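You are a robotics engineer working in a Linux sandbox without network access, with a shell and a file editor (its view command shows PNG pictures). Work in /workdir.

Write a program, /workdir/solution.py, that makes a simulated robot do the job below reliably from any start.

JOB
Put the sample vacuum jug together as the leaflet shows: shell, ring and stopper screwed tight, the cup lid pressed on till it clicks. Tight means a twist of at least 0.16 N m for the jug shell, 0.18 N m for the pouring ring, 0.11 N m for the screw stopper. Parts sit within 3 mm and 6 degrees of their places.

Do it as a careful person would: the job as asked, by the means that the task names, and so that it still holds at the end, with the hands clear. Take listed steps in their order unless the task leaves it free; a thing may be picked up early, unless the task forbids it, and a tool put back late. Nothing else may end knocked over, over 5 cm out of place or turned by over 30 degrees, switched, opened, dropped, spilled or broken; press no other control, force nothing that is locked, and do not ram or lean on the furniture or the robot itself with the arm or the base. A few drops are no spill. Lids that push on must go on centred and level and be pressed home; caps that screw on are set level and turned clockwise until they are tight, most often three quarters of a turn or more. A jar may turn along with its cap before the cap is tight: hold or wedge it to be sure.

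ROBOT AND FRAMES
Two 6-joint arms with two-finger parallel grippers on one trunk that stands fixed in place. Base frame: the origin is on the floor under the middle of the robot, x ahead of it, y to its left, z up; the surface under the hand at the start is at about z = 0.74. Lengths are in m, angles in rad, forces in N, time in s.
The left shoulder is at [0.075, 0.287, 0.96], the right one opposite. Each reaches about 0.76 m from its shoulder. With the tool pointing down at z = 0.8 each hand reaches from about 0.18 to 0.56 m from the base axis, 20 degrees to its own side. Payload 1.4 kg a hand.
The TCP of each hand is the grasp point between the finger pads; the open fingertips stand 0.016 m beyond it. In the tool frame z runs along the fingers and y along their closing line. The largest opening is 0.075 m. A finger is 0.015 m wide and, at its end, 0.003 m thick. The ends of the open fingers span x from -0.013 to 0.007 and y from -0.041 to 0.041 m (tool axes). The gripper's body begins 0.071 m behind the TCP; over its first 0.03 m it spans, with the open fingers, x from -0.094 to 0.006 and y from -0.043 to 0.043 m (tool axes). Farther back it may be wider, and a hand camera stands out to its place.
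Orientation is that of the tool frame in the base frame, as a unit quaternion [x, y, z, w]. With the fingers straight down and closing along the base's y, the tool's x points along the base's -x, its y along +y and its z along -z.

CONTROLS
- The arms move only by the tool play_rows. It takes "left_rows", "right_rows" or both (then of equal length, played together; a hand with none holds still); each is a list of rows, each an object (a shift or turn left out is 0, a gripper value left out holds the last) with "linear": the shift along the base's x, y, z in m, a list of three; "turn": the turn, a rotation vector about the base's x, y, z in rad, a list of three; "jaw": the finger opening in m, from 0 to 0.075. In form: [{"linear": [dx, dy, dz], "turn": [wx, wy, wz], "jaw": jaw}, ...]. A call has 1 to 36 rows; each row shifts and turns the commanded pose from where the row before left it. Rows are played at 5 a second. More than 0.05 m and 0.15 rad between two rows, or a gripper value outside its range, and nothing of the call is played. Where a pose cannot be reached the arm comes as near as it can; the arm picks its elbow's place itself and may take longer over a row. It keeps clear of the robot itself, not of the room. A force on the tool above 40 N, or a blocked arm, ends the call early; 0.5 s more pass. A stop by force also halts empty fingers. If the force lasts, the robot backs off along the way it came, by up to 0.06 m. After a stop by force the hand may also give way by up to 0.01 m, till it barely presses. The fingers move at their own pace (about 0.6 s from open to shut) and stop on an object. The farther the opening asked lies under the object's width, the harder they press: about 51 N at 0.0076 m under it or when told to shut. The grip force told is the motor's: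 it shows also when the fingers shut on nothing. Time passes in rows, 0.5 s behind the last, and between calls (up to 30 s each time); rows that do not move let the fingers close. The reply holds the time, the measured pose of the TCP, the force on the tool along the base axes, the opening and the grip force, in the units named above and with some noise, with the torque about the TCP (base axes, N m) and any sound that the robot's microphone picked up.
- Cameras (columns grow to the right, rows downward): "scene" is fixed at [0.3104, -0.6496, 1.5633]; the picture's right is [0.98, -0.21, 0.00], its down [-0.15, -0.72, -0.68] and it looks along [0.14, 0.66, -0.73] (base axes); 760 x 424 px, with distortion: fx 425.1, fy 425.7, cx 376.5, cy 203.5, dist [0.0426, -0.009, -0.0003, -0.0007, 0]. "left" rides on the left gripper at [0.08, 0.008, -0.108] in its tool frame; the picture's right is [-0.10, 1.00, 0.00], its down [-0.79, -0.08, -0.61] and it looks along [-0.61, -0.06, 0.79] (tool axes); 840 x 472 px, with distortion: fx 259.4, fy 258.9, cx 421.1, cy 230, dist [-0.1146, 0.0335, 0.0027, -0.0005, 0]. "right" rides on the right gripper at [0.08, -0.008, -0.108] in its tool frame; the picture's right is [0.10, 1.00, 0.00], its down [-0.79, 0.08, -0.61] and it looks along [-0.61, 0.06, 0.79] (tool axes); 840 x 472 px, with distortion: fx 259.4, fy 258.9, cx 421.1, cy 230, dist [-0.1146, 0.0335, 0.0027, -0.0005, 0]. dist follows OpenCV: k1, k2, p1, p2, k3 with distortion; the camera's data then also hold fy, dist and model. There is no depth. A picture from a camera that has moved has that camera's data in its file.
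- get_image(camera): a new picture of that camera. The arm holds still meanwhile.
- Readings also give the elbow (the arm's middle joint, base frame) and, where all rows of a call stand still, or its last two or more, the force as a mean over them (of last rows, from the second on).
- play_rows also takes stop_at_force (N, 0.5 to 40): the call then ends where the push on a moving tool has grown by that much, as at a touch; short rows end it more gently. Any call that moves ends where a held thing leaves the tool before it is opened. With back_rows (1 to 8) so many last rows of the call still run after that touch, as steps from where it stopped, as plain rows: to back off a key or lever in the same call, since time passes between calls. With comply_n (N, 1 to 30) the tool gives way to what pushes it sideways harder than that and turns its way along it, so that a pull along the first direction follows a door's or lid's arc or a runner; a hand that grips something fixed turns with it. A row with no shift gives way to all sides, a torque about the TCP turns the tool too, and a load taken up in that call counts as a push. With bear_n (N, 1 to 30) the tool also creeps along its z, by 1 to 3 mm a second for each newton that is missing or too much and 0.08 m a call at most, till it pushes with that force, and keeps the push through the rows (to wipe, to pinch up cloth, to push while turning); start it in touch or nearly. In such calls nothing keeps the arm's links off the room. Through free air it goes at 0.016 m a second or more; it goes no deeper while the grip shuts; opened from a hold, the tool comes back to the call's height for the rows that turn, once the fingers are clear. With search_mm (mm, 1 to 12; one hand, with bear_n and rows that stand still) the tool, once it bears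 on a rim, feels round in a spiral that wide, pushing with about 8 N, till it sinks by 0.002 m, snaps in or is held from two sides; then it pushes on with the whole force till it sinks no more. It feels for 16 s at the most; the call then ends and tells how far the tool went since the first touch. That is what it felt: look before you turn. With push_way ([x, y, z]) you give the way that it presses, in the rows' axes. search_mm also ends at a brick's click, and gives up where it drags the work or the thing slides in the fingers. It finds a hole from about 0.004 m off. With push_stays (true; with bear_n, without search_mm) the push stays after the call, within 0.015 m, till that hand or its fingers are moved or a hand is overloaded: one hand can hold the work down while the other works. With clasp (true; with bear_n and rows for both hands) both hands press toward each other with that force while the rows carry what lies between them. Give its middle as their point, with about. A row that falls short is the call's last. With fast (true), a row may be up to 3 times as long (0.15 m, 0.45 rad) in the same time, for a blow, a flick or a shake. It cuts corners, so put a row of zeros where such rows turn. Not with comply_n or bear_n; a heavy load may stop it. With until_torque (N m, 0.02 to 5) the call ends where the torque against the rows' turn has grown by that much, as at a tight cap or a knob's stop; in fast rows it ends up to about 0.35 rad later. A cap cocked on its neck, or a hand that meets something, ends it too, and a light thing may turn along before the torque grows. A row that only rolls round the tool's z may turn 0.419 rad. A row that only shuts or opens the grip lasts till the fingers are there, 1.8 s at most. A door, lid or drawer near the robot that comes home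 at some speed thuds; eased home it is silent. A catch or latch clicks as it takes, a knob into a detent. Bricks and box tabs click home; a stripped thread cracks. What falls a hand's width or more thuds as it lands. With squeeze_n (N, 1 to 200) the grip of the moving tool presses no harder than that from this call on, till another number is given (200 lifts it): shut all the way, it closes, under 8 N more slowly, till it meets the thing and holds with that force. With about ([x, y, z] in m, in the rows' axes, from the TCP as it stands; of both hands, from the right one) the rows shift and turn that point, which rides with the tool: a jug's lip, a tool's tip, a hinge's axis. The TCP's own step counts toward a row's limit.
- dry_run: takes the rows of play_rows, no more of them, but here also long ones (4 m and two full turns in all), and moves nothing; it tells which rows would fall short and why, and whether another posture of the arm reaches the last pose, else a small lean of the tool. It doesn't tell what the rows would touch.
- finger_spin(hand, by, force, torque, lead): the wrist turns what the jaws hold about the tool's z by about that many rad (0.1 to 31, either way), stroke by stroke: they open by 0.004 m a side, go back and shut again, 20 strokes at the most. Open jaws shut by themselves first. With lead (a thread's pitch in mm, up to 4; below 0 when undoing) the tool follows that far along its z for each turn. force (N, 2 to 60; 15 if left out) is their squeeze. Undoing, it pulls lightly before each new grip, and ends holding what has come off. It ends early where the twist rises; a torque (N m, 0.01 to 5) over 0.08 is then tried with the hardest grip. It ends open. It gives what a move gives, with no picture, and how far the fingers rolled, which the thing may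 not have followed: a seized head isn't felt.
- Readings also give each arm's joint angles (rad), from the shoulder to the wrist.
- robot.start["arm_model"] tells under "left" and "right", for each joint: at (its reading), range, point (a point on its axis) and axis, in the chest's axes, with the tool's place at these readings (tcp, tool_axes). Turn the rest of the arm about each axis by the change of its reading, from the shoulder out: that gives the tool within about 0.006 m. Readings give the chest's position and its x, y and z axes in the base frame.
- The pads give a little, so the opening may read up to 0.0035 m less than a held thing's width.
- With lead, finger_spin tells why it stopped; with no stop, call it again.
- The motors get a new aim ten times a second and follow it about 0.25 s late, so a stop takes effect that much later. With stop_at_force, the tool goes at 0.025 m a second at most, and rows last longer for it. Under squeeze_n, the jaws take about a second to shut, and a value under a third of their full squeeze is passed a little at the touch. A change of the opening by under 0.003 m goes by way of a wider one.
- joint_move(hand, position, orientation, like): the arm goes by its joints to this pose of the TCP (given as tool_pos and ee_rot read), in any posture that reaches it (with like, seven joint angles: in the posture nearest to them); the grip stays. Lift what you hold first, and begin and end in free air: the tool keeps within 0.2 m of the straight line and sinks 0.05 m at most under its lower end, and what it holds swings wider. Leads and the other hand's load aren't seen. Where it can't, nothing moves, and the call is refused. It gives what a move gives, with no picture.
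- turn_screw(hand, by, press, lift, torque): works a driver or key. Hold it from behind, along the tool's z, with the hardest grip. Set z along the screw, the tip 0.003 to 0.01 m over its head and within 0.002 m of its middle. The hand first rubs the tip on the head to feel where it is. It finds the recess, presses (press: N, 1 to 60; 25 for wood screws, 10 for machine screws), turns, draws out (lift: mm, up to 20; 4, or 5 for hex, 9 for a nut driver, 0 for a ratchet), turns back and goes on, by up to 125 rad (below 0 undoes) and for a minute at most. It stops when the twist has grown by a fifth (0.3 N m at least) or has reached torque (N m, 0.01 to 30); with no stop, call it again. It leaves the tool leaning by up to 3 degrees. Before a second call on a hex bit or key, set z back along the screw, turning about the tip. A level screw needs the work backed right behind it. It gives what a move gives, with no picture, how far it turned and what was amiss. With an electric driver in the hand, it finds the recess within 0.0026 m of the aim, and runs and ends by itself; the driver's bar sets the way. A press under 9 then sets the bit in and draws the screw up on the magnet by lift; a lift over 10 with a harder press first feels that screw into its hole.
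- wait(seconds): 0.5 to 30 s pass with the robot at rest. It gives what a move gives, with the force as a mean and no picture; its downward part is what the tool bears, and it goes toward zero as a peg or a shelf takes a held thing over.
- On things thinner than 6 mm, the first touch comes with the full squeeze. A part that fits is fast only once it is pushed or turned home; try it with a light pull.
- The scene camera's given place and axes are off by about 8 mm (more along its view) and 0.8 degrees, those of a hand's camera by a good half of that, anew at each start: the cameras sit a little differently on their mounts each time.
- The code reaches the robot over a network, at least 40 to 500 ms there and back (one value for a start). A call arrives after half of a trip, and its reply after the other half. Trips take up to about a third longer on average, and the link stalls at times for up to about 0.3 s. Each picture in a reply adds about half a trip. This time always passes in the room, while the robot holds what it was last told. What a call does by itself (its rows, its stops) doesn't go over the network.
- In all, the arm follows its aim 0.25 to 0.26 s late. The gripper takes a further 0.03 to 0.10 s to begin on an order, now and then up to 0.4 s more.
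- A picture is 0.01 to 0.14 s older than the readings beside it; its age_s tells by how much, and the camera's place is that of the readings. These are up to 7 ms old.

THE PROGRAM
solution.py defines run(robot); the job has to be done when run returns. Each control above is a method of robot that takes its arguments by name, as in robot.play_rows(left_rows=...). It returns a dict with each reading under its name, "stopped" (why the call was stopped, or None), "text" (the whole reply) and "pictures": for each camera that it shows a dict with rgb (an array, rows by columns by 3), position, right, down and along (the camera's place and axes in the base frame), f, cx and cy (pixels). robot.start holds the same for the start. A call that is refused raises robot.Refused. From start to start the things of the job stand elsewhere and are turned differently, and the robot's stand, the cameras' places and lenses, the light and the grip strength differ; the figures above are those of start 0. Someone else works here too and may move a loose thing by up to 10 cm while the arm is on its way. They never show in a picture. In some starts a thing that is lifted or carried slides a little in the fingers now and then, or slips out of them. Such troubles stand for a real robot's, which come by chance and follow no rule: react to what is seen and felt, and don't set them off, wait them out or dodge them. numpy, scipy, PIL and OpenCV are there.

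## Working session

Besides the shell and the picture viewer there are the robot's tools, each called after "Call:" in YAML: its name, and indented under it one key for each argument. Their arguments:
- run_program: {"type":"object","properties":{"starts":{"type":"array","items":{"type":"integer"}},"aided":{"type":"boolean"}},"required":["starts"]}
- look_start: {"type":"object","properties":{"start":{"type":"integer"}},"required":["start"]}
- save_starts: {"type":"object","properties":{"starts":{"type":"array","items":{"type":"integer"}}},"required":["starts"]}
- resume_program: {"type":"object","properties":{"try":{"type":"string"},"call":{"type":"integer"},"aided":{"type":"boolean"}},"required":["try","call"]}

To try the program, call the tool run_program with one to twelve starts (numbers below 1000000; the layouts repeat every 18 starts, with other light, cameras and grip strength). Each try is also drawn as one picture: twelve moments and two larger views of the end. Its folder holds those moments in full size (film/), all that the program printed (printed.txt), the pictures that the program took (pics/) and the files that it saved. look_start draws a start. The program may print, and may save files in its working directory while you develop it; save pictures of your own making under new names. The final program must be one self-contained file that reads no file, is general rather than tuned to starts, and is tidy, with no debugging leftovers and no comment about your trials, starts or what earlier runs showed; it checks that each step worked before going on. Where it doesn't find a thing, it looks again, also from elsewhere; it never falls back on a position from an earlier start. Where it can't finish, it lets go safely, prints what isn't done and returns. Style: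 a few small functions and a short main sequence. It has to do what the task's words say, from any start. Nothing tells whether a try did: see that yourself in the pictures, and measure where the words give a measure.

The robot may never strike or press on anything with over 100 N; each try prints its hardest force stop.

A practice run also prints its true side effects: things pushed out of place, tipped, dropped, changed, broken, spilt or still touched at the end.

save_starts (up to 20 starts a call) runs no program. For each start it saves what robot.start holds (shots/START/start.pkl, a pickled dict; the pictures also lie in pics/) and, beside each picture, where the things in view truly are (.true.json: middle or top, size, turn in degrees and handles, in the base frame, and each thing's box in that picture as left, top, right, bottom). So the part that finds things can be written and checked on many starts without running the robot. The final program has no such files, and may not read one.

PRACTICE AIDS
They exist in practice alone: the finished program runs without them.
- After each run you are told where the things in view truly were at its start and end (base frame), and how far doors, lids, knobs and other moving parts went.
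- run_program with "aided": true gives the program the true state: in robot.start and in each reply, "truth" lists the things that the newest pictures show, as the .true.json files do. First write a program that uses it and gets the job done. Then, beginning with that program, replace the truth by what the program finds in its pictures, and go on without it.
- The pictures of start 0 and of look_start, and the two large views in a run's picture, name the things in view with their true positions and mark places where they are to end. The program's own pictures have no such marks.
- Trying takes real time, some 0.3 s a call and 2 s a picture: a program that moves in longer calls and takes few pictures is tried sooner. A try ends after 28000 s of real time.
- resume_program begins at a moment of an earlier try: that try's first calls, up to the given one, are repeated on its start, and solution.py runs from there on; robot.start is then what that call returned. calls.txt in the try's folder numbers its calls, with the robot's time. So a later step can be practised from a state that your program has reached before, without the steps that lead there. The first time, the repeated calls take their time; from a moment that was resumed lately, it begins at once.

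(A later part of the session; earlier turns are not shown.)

View /workdir/v/m.png

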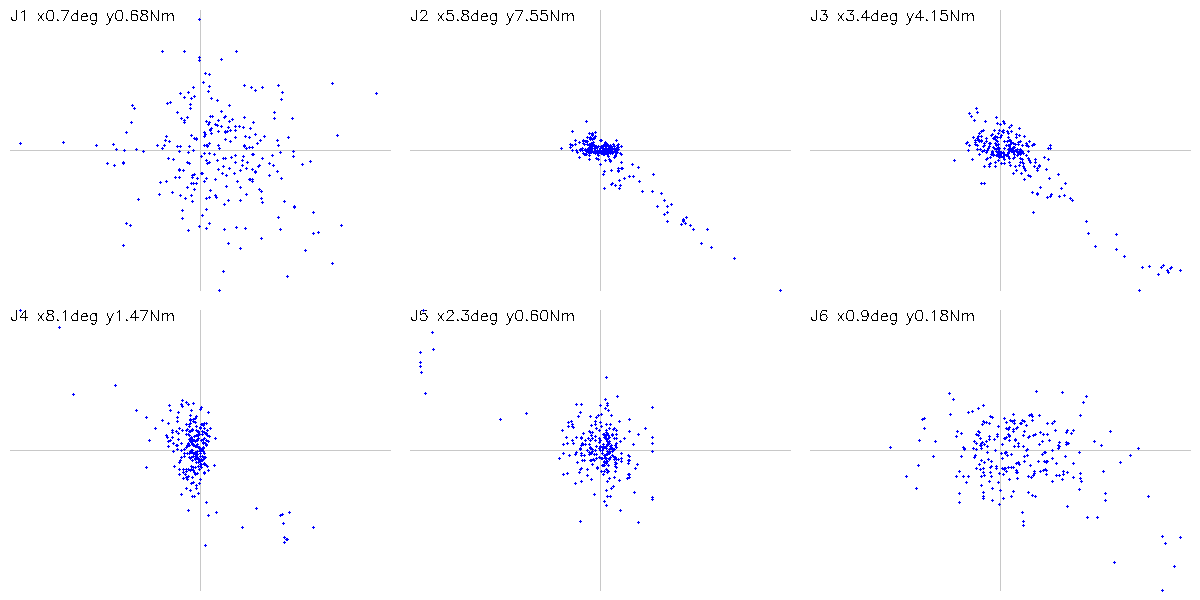

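```bash
cd /workdir && wc -l src/*.py *.py && cat src/a_geo.py src/b_things.py
```

```text
   121 src/a_geo.py
   193 src/b_things.py
   277 src/c_vision.py
   130 src/d_arm.py
    67 src/dev.py
   124 src/e_find.py
   140 src/f_plan.py
   122 src/g_work.py
    34 src/h_main.py
    59 ba0.py
    63 ba1.py
    13 ba2.py
    78 ba3.py
    17 ba4.py
    23 dv.py
    17 e1.py
    24 e2.py
    17 e3.py
    41 e4.py
    25 e5.py
    12 e6.py
    24 e7.py
    77 ef.py
    38 em.py
    24 em2.py
    35 kfit.py
    34 kin.py
    30 kreg.py
    17 lay.py
    46 lib0.py
    13 mont.py
    60 off.py
    12 show1.py
    13 show2.py
    49 shp.py
    40 smoke.py
  1229 solution.py
    11 t1.py
    25 t10.py
    27 t11.py
    22 t12.py
    16 t13.py
    12 t14.py
    18 t15.py
     6 t16.py
    15 t17.py
    11 t18.py
    16 t19.py
    19 t2.py
     9 t20.py
    10 t21.py
    12 t22.py
    12 t23.py
    10 t24.py
    25 t25.py
    11 t26.py
    27 t27.py
    40 t3.py
    31 t4.py
    20 t5.py
    15 t6.py
    22 t7.py
    11 t8.py
     8 t9.py
     8 tri.py
  3807 total
"""Puts the sample vacuum jug together in the order of its leaflet.

Both arms are first calibrated against the work board with their own cameras. Every part is then
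found by matching its outline, picked up, measured in the fingers, set on the jug and checked.
"""
import collections
import itertools

import cv2
import numpy as np
from scipy.optimize import least_squares
from scipy.spatial.distance import cdist
from scipy.spatial.transform import Rotation

MM, DEG = 1e-3, np.pi / 180
UP = np.array([0.0, 0.0, 1.0])
RANDOM = np.random.default_rng(1)


class Trouble(Exception):
    """A step did not work out."""


# ---------------------------------------------------------------- poses (4 x 4 matrices)

def unit(v):
    return v / np.maximum(np.linalg.norm(v, axis=-1, keepdims=True), 1e-12)


def shift(x=0.0, y=0.0, z=0.0):
    pose = np.eye(4)
    pose[:3, 3] = x, y, z
    return pose


def turn(axis, angle):
    i, j = (axis + 1) % 3, (axis + 2) % 3
    pose = np.eye(4)
    pose[i, i] = pose[j, j] = np.cos(angle)
    pose[j, i], pose[i, j] = np.sin(angle), -np.sin(angle)
    return pose


def inverse(pose):
    back = np.eye(4)
    back[:3, :3] = pose[:3, :3].T
    back[:3, 3] = -pose[:3, 3] @ pose[:3, :3]
    return back


def carry(pose, points):
    return points @ pose[:3, :3].T + pose[:3, 3]


def nudged(pose, step):
    """The pose shifted by step[:3] and turned about its own origin by step[3:], in base axes."""
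    moved = pose.copy()
    moved[:3, 3] += step[:3]
    moved[:3, :3] = Rotation.from_rotvec(step[3:]).as_matrix() @ pose[:3, :3]
    return moved


def gap(start, end):
    """The step that nudges start onto end."""
    return np.r_[end[:3, 3] - start[:3, 3], Rotation.from_matrix(end[:3, :3] @ start[:3, :3].T).as_rotvec()]


def aligned(pose, axis):
    """The pose turned by the shortest way until its z lies along axis."""
    normal = np.cross(pose[:3, 2], axis)
    angle = np.arctan2(np.linalg.norm(normal), pose[:3, 2] @ axis)
    return nudged(pose, np.r_[0, 0, 0, (unit(normal) if normal.any() else pose[:3, 0]) * angle])


def lean(pose):
    return np.arccos(np.clip(pose[2, 2], -1, 1))


# ---------------------------------------------------------------- the arms' kinematics

SIDE = {"left": 1, "right": -1}
JOINT_LOW = np.array([-2.583, -1.535, 0.035, -1.535, 0.035, -2.059])
JOINT_HIGH = np.array([3.019, 2.059, 3.054, 1.535, 3.106, 2.059])
FOOT_TILT = np.array([0, -0.88]) * DEG
UPPER_ARM, FOREARM, FOREARM_BEND, WRIST, HAND, CRANK = 0.264, 0.25224, 0.24017, 0.074, 0.1663, 0.044


def links(side, q):
    """Poses of the shoulder, elbow, wrist, hand and tool at joint angles q."""
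    shoulder = shift(0.06, 0.3 * side, 0.96) @ turn(2, -side * q[0]) @ shift(0.02) @ turn(1, q[1])
    elbow = shoulder @ shift(z=UPPER_ARM) @ turn(1, q[2] - FOREARM_BEND)
    wrist = elbow @ shift(z=FOREARM) @ turn(1, q[3] + FOREARM_BEND)
    hand = wrist @ shift(z=WRIST) @ turn(0, -side * (q[4] - np.pi / 2))
    return shoulder, elbow, wrist, hand, hand @ turn(2, -side * q[5]) @ shift(CRANK, 0, HAND)


def joints_for(side, tool):
    """Joint angles for a tool pose; a pose out of reach gives a straight arm."""
    centre = tool[:3, 3] - CRANK * tool[:3, 0] - HAND * tool[:3, 2] - (0.06, 0.3 * side, 0.96)
    yaw = np.arctan2(centre[1], centre[0])
    m = turn(2, -yaw) @ tool
    pitch = np.arctan2(m[0, 2], m[2, 2]) % (2 * np.pi)
    out, up = np.hypot(*centre[:2]) - 0.02 - WRIST * np.sin(pitch), centre[2] - WRIST * np.cos(pitch)
    bend = np.arccos(np.clip((out ** 2 + up ** 2 - UPPER_ARM ** 2 - FOREARM ** 2) / (2 * UPPER_ARM * FOREARM), -1, 1))
    lift = np.arctan2(out, up) - np.arctan2(FOREARM * np.sin(bend), UPPER_ARM + FOREARM * np.cos(bend))
    return np.array([-side * yaw, lift, bend + FOREARM_BEND, pitch - lift - bend - FOREARM_BEND,
                     np.pi / 2 + side * np.arcsin(np.clip(m[1, 2], -1, 1)), -side * np.arctan2(m[1, 0], m[1, 1])])


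def sag(q):
    """How far the joints give under the arm's own weight, unseen by their readings."""
    upper_arm, forearm, hand = np.sin([q[1], q[1] + q[2] - FOREARM_BEND, q[1] + q[2] + q[3]]) * (1, 1, np.sin(q[4]))
    elbow = 0.25 * forearm + 0.08 * hand
    return np.array([0, 0.41 * upper_arm + elbow, elbow - 0.15, 0.48 * hand, 0, 0]) * DEG


def tool_pose(place, yaw=0.0, pitch=0.0, roll=0.0):
    """Fingers down, then leaning away from the robot by pitch and to the side by roll."""
    return shift(*place) @ turn(2, yaw) @ turn(0, roll) @ turn(1, np.pi - pitch)


# ---------------------------------------------------------------- the things and their shapes

TABLE_Z, BOARD_Z = 0.740, 0.749
BOARD_HALF = np.array([0.16, 0.44])
FIXTURES = {"post": (-0.010, -0.190), "socket": (-0.125, -0.275)}  # on the board, from its middle

# Sections of the turned shapes: (radius, height) in mm, counter-clockwise.
SECTIONS = {
    "base": [(0, 0), (51, 0.6), (51, 9.5), (46, 9.5), (46, 19.9), (43.4, 22), (43.2, 3.1), (7.7, 3.1), (6.6, 8.1), (0, 8.1)],
    "cushion": [(8.6, 0), (29, 0), (29, 13), (26.9, 13), (26.9, 8), (8.6, 8)],
    "liner": [(0, 0), (23, 0), (40, 18), (40, 98.7), (22.7, 124.6), (17.3, 124.6), (17.3, 159.7), (15, 160), (15, 110), (0, 110)],
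    "seal": [(18.3, 0), (22.4, 0), (22.4, 11.8), (18.3, 11.8)],
    "shell": [(47.5, 0), (50.5, 0), (50.5, 104), (47.8, 112), (44, 119), (30.5, 138.3), (25.8, 138.3), (25.8, 167.5),
              (23.4, 168), (23.4, 139), (47.5, 104)],
    "handle": [(26.7, 0), (31, 0), (31, 12), (26.7, 12)],
    "ring": [(26.5, 0), (29.5, 0), (29.5, 20), (21.9, 20), (21.9, 29.3), (15.6, 29.5), (15.6, 16.8), (26.5, 16.8)],
    "stopper": [(0, 0), (13.6, 0), (13.6, 29.5), (19.2, 29.5), (19.2, 45.8), (0, 45.8)],
    "cup": [(24, 0), (27, 0), (27, 34), (0, 34), (0, 31), (24, 31)],
    "post": [(0, 0), (50.2, 0), (50.2, 22), (30.7, 22), (30.7, 95), (25.3, 95), (25.3, 111), (0, 111)],
    "socket": [(14, 0), (20, 0), (20, 12), (14, 12)],
}
BOW = np.array([(31, 0, 6), (70, 0, 6), (80.5, 0, -38), (75.5, 0, -78), (60, 0, -87)]) * MM
BOW_RADIUS = 5.8 * MM
COLOURS = {"base": "teal", "cushion": "red", "liner": "grey", "seal": "grey", "shell": "teal", "handle": "teal",
           "ring": "grey", "stopper": "black", "cup": "teal"}


class Turned:
    """A solid of revolution about the z axis of its frame."""

    def __init__(self, section, frame=np.eye(4)):
        self.corners, self.frame = np.array(section, float) * MM, frame
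        self.sides = np.roll(self.corners, -1, 0) - self.corners
        self.ways = unit(self.sides)
        self.normals = self.ways[:, ::-1] * (1, -1)
        self.radius, self.height = self.corners.max(0)

    def hides(self, points, eye):
        """Which of the points lie behind the solid, seen from eye."""
        back = inverse(self.frame)
        p = carry(back, points)
        ray = carry(back, eye) - p
        rise = np.where(np.abs(self.sides[:, 1]) < 1e-6, 1e-6, self.sides[:, 1])
        slope, above = self.sides[:, 0] / rise, p[:, 2:] - self.corners[:, 1]
        r0, r1 = self.corners[:, 0] + slope * above, slope * ray[:, 2:]
        a = (ray[:, :2] ** 2).sum(1)[:, None] - r1 * r1
        b = (p[:, :2] * ray[:, :2]).sum(1)[:, None] - r0 * r1
        square = b * b - a * ((p[:, :2] ** 2).sum(1)[:, None] - r0 * r0)
        t = (np.sqrt(np.maximum(square, 0)) * np.array([-1, 1])[:, None, None] - b) / (a + 1e-30)
        along = (above + t * ray[:, 2:]) / rise
        return ((square > 0) & (t > 0) & (t < 1) & (along >= 0) & (along <= 1)).any((0, 2))

    def outline(self, eye, step):
        """Points on the rims and flanks seen from eye, with their tangents and outward normals."""
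        x, y, z = carry(inverse(self.frame), eye)
        facing, rows = np.arctan2(y, x), []
        for i, (corner, side, way, normal) in enumerate(zip(self.corners, self.sides, self.ways, self.normals)):
            if corner[0] > 0 and way @ self.ways[i - 1] < 0.85:
                angles = facing + np.linspace(0, 2 * np.pi, max(8, int(2 * np.pi * corner[0] / step)), endpoint=False)
                rows.append(np.c_[angles, np.tile([*corner, 0, 0, 1, *unit(normal + self.normals[i - 1])], (len(angles), 1))])
            graze = (normal @ corner - normal[1] * z) / (normal[0] * np.hypot(x, y) + 1e-12)
            if normal[0] > 1e-3 and abs(graze) < 1:
                count = max(1, int(np.linalg.norm(side) / step))
                spots = corner + ((np.arange(count) + 0.5) / count)[:, None] * side
                for angle in facing + np.arccos(graze) * np.array([1, -1]):
                    rows.append(np.c_[np.full(count, angle), spots, np.tile([*way, 0, *normal], (count, 1))])
        angle, r, h, tr, th, around, nr, nh = np.vstack(rows).T[:, :, None]
        out = np.c_[np.cos(angle), np.sin(angle), 0 * angle]
        axes = self.frame[:3, :3].T
        return (carry(self.frame, r * out + h * UP), (tr * out + th * UP + around * np.cross(UP, out)) @ axes,
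                (nr * out + nh * UP) @ axes)

    def skin(self, step):
        """Points spread over the surface."""
        rings = [corner + side * f for corner, side in zip(self.corners, self.sides)
                 for f in np.arange(0, 1, step / np.linalg.norm(side))]
        return carry(self.frame, np.array([(r * np.cos(a), r * np.sin(a), h) for r, h in rings
                                           for a in np.linspace(0, 2 * np.pi, max(6, int(2 * np.pi * r / step)), endpoint=False)]))

    def distance(self, points):
        """Distance of points from the surface, below zero inside."""
        p = carry(inverse(self.frame), points)
        rel = np.c_[np.hypot(p[:, 0], p[:, 1]), p[:, 2]][:, None] - self.corners
        along = np.clip((rel * self.sides).sum(2) / (self.sides ** 2).sum(1), 0, 1)
        apart = np.linalg.norm(rel - along[..., None] * self.sides, axis=2)
        apart[:, (self.corners[:, 0] == 0) & (self.sides[:, 0] == 0)] = 1
        level = rel[..., 1] / np.where(self.sides[:, 1] == 0, 1e-12, self.sides[:, 1])
        inside = ((level >= 0) & (level < 1) & (level * self.sides[:, 0] > rel[..., 0])).sum(1) % 2
        return apart.min(1) * (1 - 2 * inside)


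def rod(start, end, radius):
    length = np.linalg.norm(end - start) / MM
    return Turned([(0, 0), (radius / MM, 0), (radius / MM, length), (0, length)], aligned(shift(*start), unit(end - start)))


class Thing:
    """A rigid thing: its solids and, once found, its pose (origin in the middle of its foot)."""

    def __init__(self, name, pose=None):
        self.name, self.pose = name, pose
        self.solids = [Turned(SECTIONS[name])]
        self.radius, self.height = self.solids[0].radius, self.solids[0].height
        if name == "handle":
            self.solids += [rod(a, b, BOW_RADIUS) for a, b in zip(BOW, BOW[1:])]
        self.skins = [solid.skin(self.radius / 3.5) for solid in self.solids]
        self.skin = np.vstack(self.skins)
        self.middle = (self.skin.min(0) + self.skin.max(0)) / 2
        self.size = np.linalg.norm(self.skin - self.middle, axis=1).max()

    def pieces(self, pose=None):
        """Sets of points whose hulls cover the thing."""
        return [carry(self.pose if pose is None else pose, skin) for skin in self.skins]

    def hides(self, points, eye, pose=None):
        back = inverse(self.pose if pose is None else pose)
        return np.any([solid.hides(carry(back, points), carry(back, eye)) for solid in self.solids], 0)

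    def outline(self, eye, step, pose):
        parts = [solid.outline(carry(inverse(pose), eye), step) for solid in self.solids]
        parts[1:] = [[a[np.abs(part[1] @ solid.frame[:3, 2]) > 0.9] for a in part] for part, solid in zip(parts[1:], self.solids[1:])]
        points, tangents, normals = (np.vstack(column) for column in zip(*parts))
        seen = ~self.hides(carry(pose, points + 0.3 * MM * normals), eye, pose)
        return carry(pose, points[seen]), tangents[seen] @ pose[:3, :3].T

    def distance(self, points, pose=None):
        """Distance of points from the surface; a lower bound for those that are far off."""
        local = carry(inverse(self.pose if pose is None else pose), points)
        apart = np.linalg.norm(local - self.middle, axis=1) - self.size
        near = apart < 0.08
        if near.any():
            apart[near] = np.min([solid.distance(local[near]) for solid in self.solids], 0)
        return apart


class Board:
    """The work board with its two wooden fixtures; the origin is the middle of its top."""
    name = "board"

    def __init__(self, pose):
        self.pose = pose
        self.fixtures = [(Thing(name), shift(*place)) for name, place in FIXTURES.items()]

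    def pieces(self):
        """Sets of points whose hulls cover the fixtures, the leaflet, the tub and the board's edges."""
        def box(low, high):
            return np.array(list(itertools.product(*np.linspace(low, high, 7).T)))

        leaflet = box((0.172, -0.185, -0.009), (0.18, 0.27, 0.265))
        leaflet[:, 0] += 0.7 * (leaflet[:, 2] + 0.009)
        corners = np.c_[BOARD_HALF * [(-1, -1), (1, -1), (1, 1), (-1, 1), (-1, -1)], np.zeros(5)]
        edges = [box(a - 0.009 * UP, b) for ends in itertools.pairwise(corners) for a, b in itertools.pairwise(np.linspace(*ends, 16))]
        return ([carry(self.pose, points) for points in (leaflet, box((-0.35, -0.7, 0), (-0.08, -0.47, 0.09)), *edges)]
                + [piece for thing, place in self.fixtures for piece in thing.pieces(self.pose @ place)])

    def hides(self, points, eye, pose=None):
        pose = self.pose if pose is None else pose
        return np.any([thing.hides(points, eye, pose @ place) for thing, place in self.fixtures], 0)

    def outline(self, eye, step, pose):
        parts = [thing.outline(eye, step, pose @ place) for thing, place in self.fixtures]
        corners = carry(pose, np.c_[BOARD_HALF * [(-1, -1), (1, -1), (1, 1), (-1, 1)], np.zeros(4)])
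        for a, b in zip(corners, np.roll(corners, -1, 0)):
            points, way = np.linspace(a, b, int(np.linalg.norm(b - a) / step / 1.5)), unit(b - a)
            for drop in (0, BOARD_Z - TABLE_Z)[:1 + ((eye - a) @ np.cross(way, UP) > 0.05)]:
                parts.append((points - drop * UP, np.tile(way, (len(points), 1))))
        points, tangents = (np.vstack(column) for column in zip(*parts))
        seen = ~self.hides(points + 3 * MM * unit(eye - points), eye, pose)
        return points[seen], tangents[seen]

    def inside(self, points):
        """How far points lie within the board's edge, seen from above."""
        return (BOARD_HALF - np.abs(carry(inverse(self.pose), points)[..., :2])).min(-1)

    def on_table(self, points):
        """Which points lie over the part of the table that is in reach."""
        x, y, _ = carry(inverse(self.pose), points).T
        return (points[:, 0] > 0.18) & (x > -0.39) & (x < 0.19) & (y > -0.56) & (y < 0.62)

    def floor(self, points):
        return np.where(self.inside(points) > 0, BOARD_Z, TABLE_Z)

    def distance(self, points):
        """Distance from the board and its fixtures, the table, the leaflet behind it, the tub beside it and the robot's platform."""
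        x, y, z = (carry(inverse(self.pose), points) + (BOARD_Z - TABLE_Z) * UP).T
        board = np.max([np.abs(x) - BOARD_HALF[0], np.abs(y) - BOARD_HALF[1], z - (BOARD_Z - TABLE_Z)], 0)
        leaflet = np.max([(0.172 + 0.7 * z - x) / 1.22, np.abs(y - 0.04) - 0.23, z - 0.27], 0)
        tub = np.max([y + 0.467, x + 0.075, z - 0.1], 0)
        platform = np.maximum(points[:, 0] - 0.164, points[:, 2] - 0.864)
        fixtures = [thing.distance(points, self.pose @ place) for thing, place in self.fixtures]
        return np.min([z, board, leaflet, tub, platform, *fixtures], 0)
```

```bash
cd /workdir && cat src/c_vision.py src/d_arm.py
```

```text
# ---------------------------------------------------------------- seeing

# One finger in the tool frame (mm, y from its pad outwards): its pointed end and its root.
FINGER = [np.array(piece) * MM for piece in (
    [(7, 0, 15.3), (-6, 0, 15.3), (7, 2.5, 15.3), (-6, 2.5, 15.3), (7, 0, -12), (7, 7, -12), (-27, 0, -12), (-20, 7, -12)],
    [(7, 0, -12), (7, 7, -12), (-27, 0, -12), (-20, 7, -12), (7, 23, -50), (7, 25, -71), (7, 3, -71), (-66, 3, -63), (-45, 24, -71)])]
FINGER_EDGE = np.array([(-39.9, 0.5, -28.3), (-6.7, -0.5, 14.3), (5.9, -0.2, 15.1), (6.7, 2.5, 14.8), (7.2, 7, -12.7), (7.5, 22.4, -50.2)]) * MM
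PALM = np.array(list(itertools.product((8, -94), (-50, 50), (-63, -100)))) * MM


def sample(image, pixels):
    flat = pixels.reshape(-1, 2).astype(np.float32)
    rows = np.resize(flat, (len(flat) // 4096 + 1, 4096 if len(flat) > 4095 else len(flat) + 1, 2))
    values = cv2.remap(image, rows, None, cv2.INTER_LINEAR, borderMode=cv2.BORDER_REPLICATE)
    return values.reshape(-1, *image.shape[2:])[:len(flat)].reshape(*pixels.shape[:-1], *image.shape[2:])


def camera_pose(picture):
    pose = shift(*picture["position"])
    pose[:3, :3] = Rotation.from_matrix(np.array([picture[k] for k in ("right", "down", "along")]).T).as_matrix()
    return pose


class View:
    """One picture of a hand camera, with the joint angles at which it was taken."""

    def __init__(self, arm, picture):
        self.arm, self.rgb, self.width = arm, picture["rgb"], arm.width
        self.wobble, self.doubt = np.zeros(6), WOBBLE
        self.q = joints_for(arm.side, camera_pose(picture) @ inverse(arm.given_mount))
        self.focal = np.array([picture["f"], picture.get("fy", picture["f"])], np.float32)
        self.centre = np.array([picture["cx"] - 0.8, picture["cy"] - 1.0], np.float32)
        self.lens = [float(k) for k in picture.get("dist", np.zeros(4))[:4]]
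        self.gain = 128 / np.maximum(np.percentile(self.rgb[:300].reshape(-1, 3), 65, axis=0), 20)
        self.mask = self.gripper_mask()

    @property
    def pose(self):
        return nudged(self.arm.tool_at(self.q) @ self.arm.mount, self.wobble)

    def effect(self):
        """How the camera's pose changes with each of the arm's errors."""
        pose, errors, columns = self.pose, self.arm.errors, []
        for change in np.eye(len(errors)) * 1e-5:
            self.arm.set_errors(errors + change)
            columns.append(gap(pose, self.pose) / 1e-5)
        self.arm.set_errors(errors)
        return np.array(columns).T

    def colours(self, blur):
        """The picture with its greys made neutral and of middle brightness."""
        return cv2.GaussianBlur((self.rgb * self.gain).astype(np.float32), (0, 0), blur)

    def pixels(self, local):
        """Pixels of points in the camera's frame; far off the picture where they are not in front."""
        k1, k2, p1, p2 = self.lens
        depth = np.maximum(local[..., 2], 1e-3)
        x, y = np.clip(local[..., 0] / depth, -4, 4), np.clip(local[..., 1] / depth, -4, 4)
        r2 = x * x + y * y
        scale = 1 + r2 * (k1 + k2 * r2) + 2 * (p1 * y + p2 * x)
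        return np.stack([x * scale + p2 * r2, y * scale + p1 * r2], -1) * self.focal + self.centre

    def project(self, points):
        return self.pixels(carry(inverse(self.pose).astype(points.dtype), points))

    def rays(self, pixels):
        """The directions in which the pixels look."""
        flat = (pixels - self.centre) / self.focal
        rays = np.c_[flat, np.ones(len(flat))]
        for _ in range(8):
            rays[:, :2] += 0.7 * (pixels - self.pixels(rays)) / self.focal
        return rays @ self.pose[:3, :3].T

    def gripper_mask(self):
        mask = np.zeros(self.rgb.shape[:2], np.uint8)
        fingers = [(piece + (0, self.width / 2, 0)) * (1, side, 1) for piece in FINGER for side in (1, -1)]
        for corners in fingers + [PALM]:
            hull = cv2.convexHull(self.pixels(carry(inverse(self.arm.mount), corners)).round().astype(np.int32))
            cv2.fillConvexPoly(mask, hull, 1)
        mask[[0, -1]] = mask[:, [0, -1]] = 1
        return cv2.dilate(mask, cv2.getStructuringElement(cv2.MORPH_ELLIPSE, (7, 7)))

    def uncovered(self, things):
        """One where the picture shows neither the gripper nor any of the things, else zero."""
        mask = self.mask.copy()
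        for piece in (piece for thing in things for piece in thing.pieces()):
            cv2.fillConvexPoly(mask, cv2.convexHull(self.project(piece).round().astype(np.int32)), 1)
        return (cv2.dilate(mask, np.ones((7, 7))) == 0).astype(np.float32)

    def shows(self, pixels):
        return sample(self.mask, pixels) == 0

    def outline(self, thing, pose, others=(), spacing=3):
        """Outline of the thing at pose, without what the gripper or the others hide."""
        eye = self.pose[:3, 3]
        step = max(1.5 * MM, spacing * np.linalg.norm(eye - pose[:3, 3]) / self.focal[0])
        points, tangents = thing.outline(eye, step, pose)
        seen = self.shows(self.project(points))
        for other in dict.fromkeys(others):
            if other is not thing and seen.any():
                seen[seen] = ~other.hides(points[seen] + MM * unit(eye - points[seen]), eye)
        return points[seen], tangents[seen]

    def edges(self, points, tangents, reach):
        """The strongest edges across each outline point: offsets (px), strengths (0 to 1) and px per m."""
        back = inverse(self.pose)
        local = carry(back, points)
        at = self.pixels(local)
        along = unit(self.pixels(local + 1e-4 * tangents @ back[:3, :3].T) - at)
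        across = along[:, ::-1] * (1, -1)
        gain = np.stack([((self.pixels(local + 1e-5 * axis) - at) * across).sum(1) / 1e-5 for axis in back[:3, :3].T], 1)
        steps = np.arange(-reach - 1, reach + 1.1, 0.5)
        line = at[:, None] + steps[:, None] * across[:, None]
        light = (self.colours(0.6) / 128) ** 2
        light = np.mean([sample(light, line + k * along[:, None]) for k in (-1, 0, 1)], 0)
        slope = np.linalg.norm(light[:, 2:] - light[:, :-2], axis=2)
        before, peak, after = slope[:, :-2], slope[:, 1:-1], slope[:, 2:]
        offsets = steps[2:-2] + np.clip(0.25 * (before - after) / np.minimum(before - 2 * peak + after, -1e-9), -0.5, 0.5)
        contrast = 64 * peak / np.sqrt(light[:, 2:-2].mean(2) + 0.02)
        contrast *= (peak >= before) & (peak > after) & self.shows(line[:, 2:-2])
        best = np.argsort(-contrast, 1)[:, :6]
        return np.take_along_axis(offsets, best, 1), np.clip((np.take_along_axis(contrast, best, 1) - 4) / 14, 0, 1), gain

    def edge_distances(self):
        """For each of eight directions, how far (in quarter pixels) each pixel is from an edge that runs that way."""
        image = np.sqrt(self.colours(0.9) + 8) * 100
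        slopes = [cv2.Sobel(image, -1, *way) for way in ((1, 0), (0, 1))]
        strongest = np.hypot(*slopes).argmax(2)[..., None]
        dx, dy = (np.take_along_axis(slope, strongest, 2)[..., 0] for slope in slopes)
        grain = np.median(np.hypot(dx, dy))
        edges = cv2.Canny(dx.astype(np.int16), dy.astype(np.int16), 30 + 2 * grain, 60 + 3 * grain, L2gradient=True) * (self.mask == 0) > 0
        way = np.arctan2(dx, -dy) * (8 / np.pi)
        return np.array([np.minimum(4 * cv2.distanceTransform((~edges | (np.abs((way - i + 4) % 8 - 4) > 0.9)).astype(np.uint8), cv2.DIST_L2, 3), 255)
                         for i in range(8)]).astype(np.uint8)


def colour_match(rgb, colour):
    """From 0 to 1: how well balanced pixels match a named colour."""
    r, g, b = np.moveaxis(rgb, -1, 0) + 6
    warm, yellow, bright = (r - g) / (r + g), (g - b) / (g + b), (r + g + b) / 3
    margins = {"teal": [(-warm - 0.06) / 0.08, (yellow + 0.13) / 0.04],
               "red": [(warm - 0.17) / 0.08, (warm - yellow - 0.05) / 0.08],
               "wood": [(warm - 0.04) / 0.04, (yellow - 0.1) / 0.06, (yellow - warm + 0.02) / 0.04],
               "black": [(115 - bright) / 30, (0.14 - np.abs(warm)) / 0.06],
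               "grey": [(0.14 - np.abs(warm)) / 0.06, (0.16 - yellow) / 0.06]}[colour]
    return np.clip(np.min(margins, 0), 0, 1).astype(np.float32)


def settle(offsets, strengths, jacobian, prior, reach, tries=0):
    """The step that lays the outline points on edges; it is expected near prior, with a spread of one."""
    def weigh(moved, width):
        return strengths * np.exp(-0.5 * ((offsets - moved[:, None]) / width) ** 2)

    def descend(step, widest):
        for width in np.repeat([w for w in (12, 8, 5, 3, 2, 1.3, 0.8) if w <= widest], 5):
            moved = jacobian @ step
            votes = weigh(moved, width)
            total = votes.sum(1)
            weight = total / (total + 0.15) / (2 * width) ** 2
            miss = (votes * offsets).sum(1) / (total + 1e-9) - moved
            normal = jacobian.T @ (jacobian * weight[:, None]) + np.eye(len(step))
            step = step + 1.4 * np.linalg.solve(normal, jacobian.T @ (weight * miss) + prior - step)
        return step

    def score(step, width):
        return np.log1p(weigh(jacobian @ step, width).sum(1) / 0.15).sum() / 4 - 0.5 * ((step - prior) ** 2).sum()

    seeds = sorted(prior + RANDOM.normal(size=(tries, len(prior))), key=lambda seed: -score(seed, 2.0))
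    found = [descend(np.zeros(len(prior)), reach / 2)] + [descend(seed, 2) for seed in seeds[:5]]
    return max(found, key=lambda step: score(step, 0.8))


def rigid_jacobian(points, gain, origin):
    return np.c_[gain, np.cross(points - origin, gain)]


def doubt(shifts, turns, frame=np.eye(4), origin=None):
    """How far (mm, degrees) a pose at origin may be off along and about the axes of frame, as a matrix of steps."""
    axes, lever = frame[:3, :3], np.zeros(3) if origin is None else origin - frame[:3, 3]
    return np.block([[axes, np.cross(axes.T, lever).T], [np.zeros((3, 3)), axes]]) * np.r_[np.ones(3) * shifts * MM, np.ones(3) * turns * DEG]


def adjust(views, doubts, reaches, others=(), arms=(), tries=0):
    """Moves the things in doubts, within their doubt, until their outlines match the views.

    Each view may wobble a little, and the errors of the arms that are given are fitted along.
    Returns, for each thing, the share of its outline that lies on edges.
    """
    things, starts = list(doubts), [thing.pose for thing in doubts]
    first_view = len(ARM_DOUBT) * len(arms)
    first_thing = first_view + 6 * len(views)
    state = np.concatenate([arm.errors / ARM_DOUBT for arm in arms] + [view.wobble / view.doubt for view in views] + [np.zeros(6 * len(things))])
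    for reach in reaches:
        rows = []
        for i, view in enumerate(views):
            effect = view.effect() * ARM_DOUBT if arms else None
            for j, thing in enumerate(things):
                points, tangents = view.outline(thing, thing.pose, [*things, *others], 5 if arms else 3)
                if len(points) > 5:
                    offsets, strengths, gain = view.edges(points, tangents, reach)
                    jacobian, camera = np.zeros((len(points), len(state))), -rigid_jacobian(points, gain, view.pose[:3, 3])
                    if arms:
                        jacobian[:, len(ARM_DOUBT) * arms.index(view.arm):][:, :len(ARM_DOUBT)] = camera @ effect
                    jacobian[:, first_view + 6 * i:][:, :6] = camera * view.doubt
                    jacobian[:, first_thing + 6 * j:][:, :6] = rigid_jacobian(points, gain, thing.pose[:3, 3]) @ doubts[thing]
                    rows.append((offsets, strengths, jacobian, np.full((len(points), 1), j)))
        if not rows:
            return dict.fromkeys(things, 0.0)
        offsets, strengths, jacobian, owners = (np.vstack(column) for column in zip(*rows))
        step = settle(offsets, strengths, jacobian, -state, reach, tries * (reach > 4))
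        state = state + step
        for arm, errors in zip(arms, state[:first_view].reshape(-1, len(ARM_DOUBT))):
            arm.set_errors(errors * ARM_DOUBT)
        for view, wobble in zip(views, state[first_view:first_thing].reshape(-1, 6)):
            view.wobble = wobble * view.doubt
        for thing, start, change in zip(things, starts, state[first_thing:].reshape(-1, 6)):
            thing.pose = nudged(start, doubts[thing] @ change)
    hits = (strengths * (np.abs(offsets - (jacobian @ step)[:, None]) < 1.0)).max(1)
    return {thing: hits[owners[:, 0] == j].sum() / ((owners == j).sum() + 10) for j, thing in enumerate(things)}


# ---------------------------------------------------------------- calibrating the arms

# Doubt in an arm's joint zeros, its foot's place, its camera's place and axes relative to the fingers, and its foot's tilt.
ARM_DOUBT = np.r_[np.array([0.6, 0.3, 0.25, 4, 4, 4]) * DEG, np.array([3, 3, 3, 0.3, 0.3, 0.3]) * MM, np.full(5, 0.3 * DEG)]
MOUNT_DOUBT = np.r_[np.array([3, 3, 8]) * MM, np.full(3, 0.3 * DEG)]
WOBBLE = np.r_[np.full(3, 0.4 * MM), np.full(3, 0.08 * DEG)]


def fit_mount(arm, views):
    """Finds where the camera sits on the gripper from the edges of the fingers in its pictures."""
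    lines = [(a * (1, side, 1), b * (1, side, 1)) for side in (1, -1)
             for a, b in itertools.pairwise(FINGER_EDGE + (0, views[0].width / 2, 0))]
    points, tangents = np.array([(a + (b - a) * f, unit(b - a)) for a, b in lines
                                 for f in np.linspace(0.15, 0.85, 2 + int(np.linalg.norm(b - a) / 0.003))]).transpose(1, 0, 2)
    state = np.zeros(6)
    for view in views:
        view.mask[:] = 0
    for reach, tries in ((24, 600), (6, 0), (3, 0)):
        rows = []
        for view in views:
            tool, camera = arm.tool_at(view.q), view.pose
            offsets, strengths, gain = view.edges(carry(tool, points), tangents @ tool[:3, :3].T, reach)
            rows.append((offsets, strengths, -rigid_jacobian(carry(inverse(arm.mount), points), gain @ camera[:3, :3], 0) * MOUNT_DOUBT))
        state = state + settle(*(np.vstack(column) for column in zip(*rows)), -state, reach, tries)
        arm.mount = arm.seen_mount = arm.given_mount @ nudged(np.eye(4), state * MOUNT_DOUBT)
    for view in views:
        view.mask = view.gripper_mask()


def rough_calibration(views, arms):
    """First figures for the wrists' errors and the board's place, from where the wooden post shows."""
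    sightings = []
    for view in views:
        wood = ((colour_match(view.colours(1.5), "wood") > 0.5) & (view.mask == 0)).astype(np.uint8)
        count, labels, stats, middles = cv2.connectedComponentsWithStats(wood)
        for i in 1 + np.flatnonzero(stats[1:, 4] > 600):
            cut = view.mask[cv2.dilate((labels == i).astype(np.uint8), np.ones((5, 5))) > 0].any()
            sightings.append((view, middles[i], 12 if cut else 3))
    places = np.array(list(itertools.product(np.arange(0.2, 0.9, 0.01), np.arange(-0.7, 0.7, 0.01), [BOARD_Z + 0.045])))
    apart = np.array([np.linalg.norm(view.project(places) - middle, axis=1) for view, middle, _ in sightings]).reshape(-1, len(places))
    best = np.exp(-0.5 * (apart / 30) ** 2).sum(0).argmax()
    sightings = list(itertools.compress(sightings, apart[:, best] < 80))
    if len(sightings) < 4:
        raise Trouble("the work board is not in sight")

    def misses(x):
        for arm, errors in zip(arms, x[2:].reshape(2, 3)):
            arm.set_errors(np.r_[0, 0, 0, errors, np.zeros(11)])
        seen = np.ravel([(view.project(np.array([*x[:2], BOARD_Z + 0.045])) - middle) / doubt for view, middle, doubt in sightings])
        return np.r_[seen / (1 + seen ** 2 / 4) ** 0.25, x[2:] / (3 * DEG)]

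    x = least_squares(misses, np.r_[places[best, :2], np.zeros(6)], x_scale=0.01).x
    misses(x)
    return Board(shift(*(x[:2] - FIXTURES["post"]), BOARD_Z))


# ---------------------------------------------------------------- one arm

def balls(places, radius):
    return np.c_[np.array(list(places), float), np.full(len(places), radius)] * MM


# The arm as balls (x, y, z, radius), with some room to spare, in the frames of its links.
FINGER_BALLS = np.vstack([balls([(x, 1.5, z) for x, z in ((5, 14), (0, 14), (-5, 14), (5, 7), (-3, 5), (-11, 6))], 1.8),
                          balls([(x, 3.2, z) for x, z in ((3.5, -2), (-6, -3), (-15, -3), (3.5, -11), (-9, -12), (-23, -12))], 3.5),
                          balls([(x, 7, -25) for x in (1, -14, -30)], 6.5), balls([(x, 10, -40) for x in (-2, -22, -42)], 10),
                          balls([(x, 14, -60) for x in (-4, -30, -55, -80)], 14)])
GRIPPER_BALLS = np.vstack([balls(list(itertools.product((-10, -44, -78), (-34, 0, 34), [-82])), 21),
                           balls([(-44, 0, z) for z in (-110, -140, -170, -195)], 36),
                           balls([(x, 0, -119) for x in (0, 20, 40, 60)], 11), balls([(84, 0, -113)], 27)])
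WRIST_BALLS = balls([(-58, 0, 0), (-78, 0, 0), (-45, 0, -40)], 42)
LINK_BALLS = balls([(0, 0, z) for z in range(0, 260, 42)], 48)
COLUMN_BALLS = balls([(0, 0, z) for z in range(760, 980, 40)], 60)
TRIM_LIMIT = np.r_[np.full(3, 25 * MM), np.full(3, 5 * DEG)]


class Arm:
    """One arm. Poses are true ones: the calibrated errors of its readings are allowed for."""

    def __init__(self, robot, name):
        self.robot, self.name, self.side = robot, name, SIDE[name]
        self.read(robot.start)
        self.command, self.trim = self.reading, np.zeros(6)
        self.held, self.grip = None, None
        self.given_mount = self.seen_mount = inverse(self.reading) @ camera_pose(robot.start["pictures"][name])
        self.set_errors(np.zeros(len(ARM_DOUBT)))

    def set_errors(self, errors):
        home = np.array([0, 0.4, 1.8, 0.94, np.pi / 2, 0])
        self.errors = errors
        tilted = nudged(np.eye(4), np.r_[0, 0, 0, errors[15:] + FOOT_TILT, 0])
        self.foot = shift(*(errors[6:9] + (links(self.side, home)[-1] - tilted @ links(self.side, home + errors[:6] + sag(home))[-1])[:3, 3])) @ tilted
        self.mount = nudged(np.eye(4), errors[9:15]) @ self.seen_mount

    def read(self, reply):
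        self.reply = reply
        self.reading = shift(*reply[self.name + "_tool_pos"])
        rough = links(self.side, np.delete(reply[self.name + "_joint angles"], 2))[-1]
        self.reading[:3, :3] = rough[:3, :3]
        self.q = joints_for(self.side, self.reading)
        self.width = reply[self.name + "_width"]
        self.force = np.array(reply.get(self.name + "_mean force") or reply[self.name + "_contact_force"])
        self.moment = np.array(reply[self.name + "_moment"])

    def tool_at(self, q):
        return self.foot @ links(self.side, q + self.errors[:6] + sag(q))[-1]

    @property
    def tool(self):
        return self.tool_at(self.q)

    def joints(self, tool):
        q = joints_for(self.side, inverse(self.foot) @ tool) - self.errors[:6]
        return q - sag(q)

    def slack(self, tool):
        """How far (rad) the arm is from its joint limits and from being straight; below zero out of reach."""
        q = self.joints(tool)
        true = q + self.errors[:6]
        return min((np.minimum(q, true) - JOINT_LOW).min(), (JOINT_HIGH - np.maximum(q, true)).min(), (q[2] - FOREARM_BEND - 0.3) / 2)

    def body(self, q, width):
        """The arm at joint angles q as three sets of balls: its gripper, its wrist and forearm, and the rest."""
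        shoulder, elbow, _, hand, tool = (self.foot @ link for link in links(self.side, q + self.errors[:6] + sag(q)))
        fingers = [(FINGER_BALLS + (0, width / 2, 0, 0)) * (1, side, 1, 1) for side in (1, -1)]
        gripper, wrist, forearm, upper_arm, column = (np.c_[carry(frame, group[:, :3]), group[:, 3]] for frame, group in (
            (tool, np.vstack([*fingers, GRIPPER_BALLS])), (hand, WRIST_BALLS), (elbow, LINK_BALLS), (shoulder, LINK_BALLS),
            (shift(0.06, 0.3 * self.side), COLUMN_BALLS)))
        return gripper, np.vstack([wrist, forearm]), np.vstack([upper_arm, column])

    def play(self, commands, jaw=None, rest=0, **options):
        """Plays commanded poses as rows; returns why it was stopped, if it was."""
        rows = []
        for command in commands:
            step, self.command = gap(self.command, command), command
            rows.append({"linear": step[:3].tolist(), "turn": step[3:].tolist()})
        rows += [{} for _ in range(rest)]
        if jaw is not None:
            rows[0]["jaw"] = float(np.clip(jaw, 0, 0.075))
        for first in range(0, len(rows), 36):
            self.read(self.robot.play_rows(**{self.name + "_rows": rows[first:first + 36]}, **options))
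            if self.reply["stopped"]:
                self.command, self.trim = self.reading, np.zeros(6)
                break
        if self.held:
            self.held.pose = self.tool @ self.grip
        return self.reply["stopped"]

    def swing(self, waypoints, pace=1.0, **options):
        """Goes through the joint angles in waypoints on straight lines in joint space."""
        commands, q = [], joints_for(self.side, self.command)
        for goal in waypoints:
            fine = [links(self.side, q + (goal - q) * f)[-1] for f in np.linspace(0, 1, 9)]
            steps = np.array([gap(a, b) for a, b in zip(fine, fine[1:])])
            size = max(np.linalg.norm(steps[:, :3], axis=1).max() / 0.042, np.linalg.norm(steps[:, 3:], axis=1).max() / 0.13)
            commands += [links(self.side, q + (goal - q) * f)[-1] for f in np.linspace(0, 1, int(8 * size / pace) + 2)[1:]]
            commands.append(commands[-1])
            q = goal
        self.trim = np.zeros(6)
        return self.play(commands, **options)

    def glide(self, tool, step=0.02, **options):
        """Goes straight to the tool pose, allowing for the trim that servo has found."""
        move = gap(self.command, links(self.side, self.joints(nudged(tool, self.trim)))[-1])
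        count = 1 + int(max(np.linalg.norm(move[:3]) / step, np.linalg.norm(move[3:]) / 0.1))
        return self.play([nudged(self.command, move * (i + 1) / count) for i in range(count)], **options)

    def miss(self, tool, point):
        """The step still to go to the tool pose, for a point in the tool's frame."""
        return gap(self.tool @ shift(*point), tool @ shift(*point))

    def servo(self, tool, point=np.zeros(3), tolerance=0.4 * MM):
        """Goes to the tool pose and trims the command until the soft joints have brought the point there."""
        for attempt in range(9):
            self.glide(tool)
            miss = self.miss(tool, point)
            crooked = np.linalg.norm(miss[3:]) > 0.5 * DEG and attempt < 4
            if np.linalg.norm(miss[:3]) < tolerance and not crooked:
                break
            twist = miss[3:] * crooked
            self.trim = np.clip(self.trim + 0.65 * np.r_[miss[:3] - np.cross(twist, tool[:3, :3] @ point), twist], -TRIM_LIMIT, TRIM_LIMIT)

    def look(self):
        return View(self, self.robot.get_image(camera=self.name)["pictures"][self.name])
```

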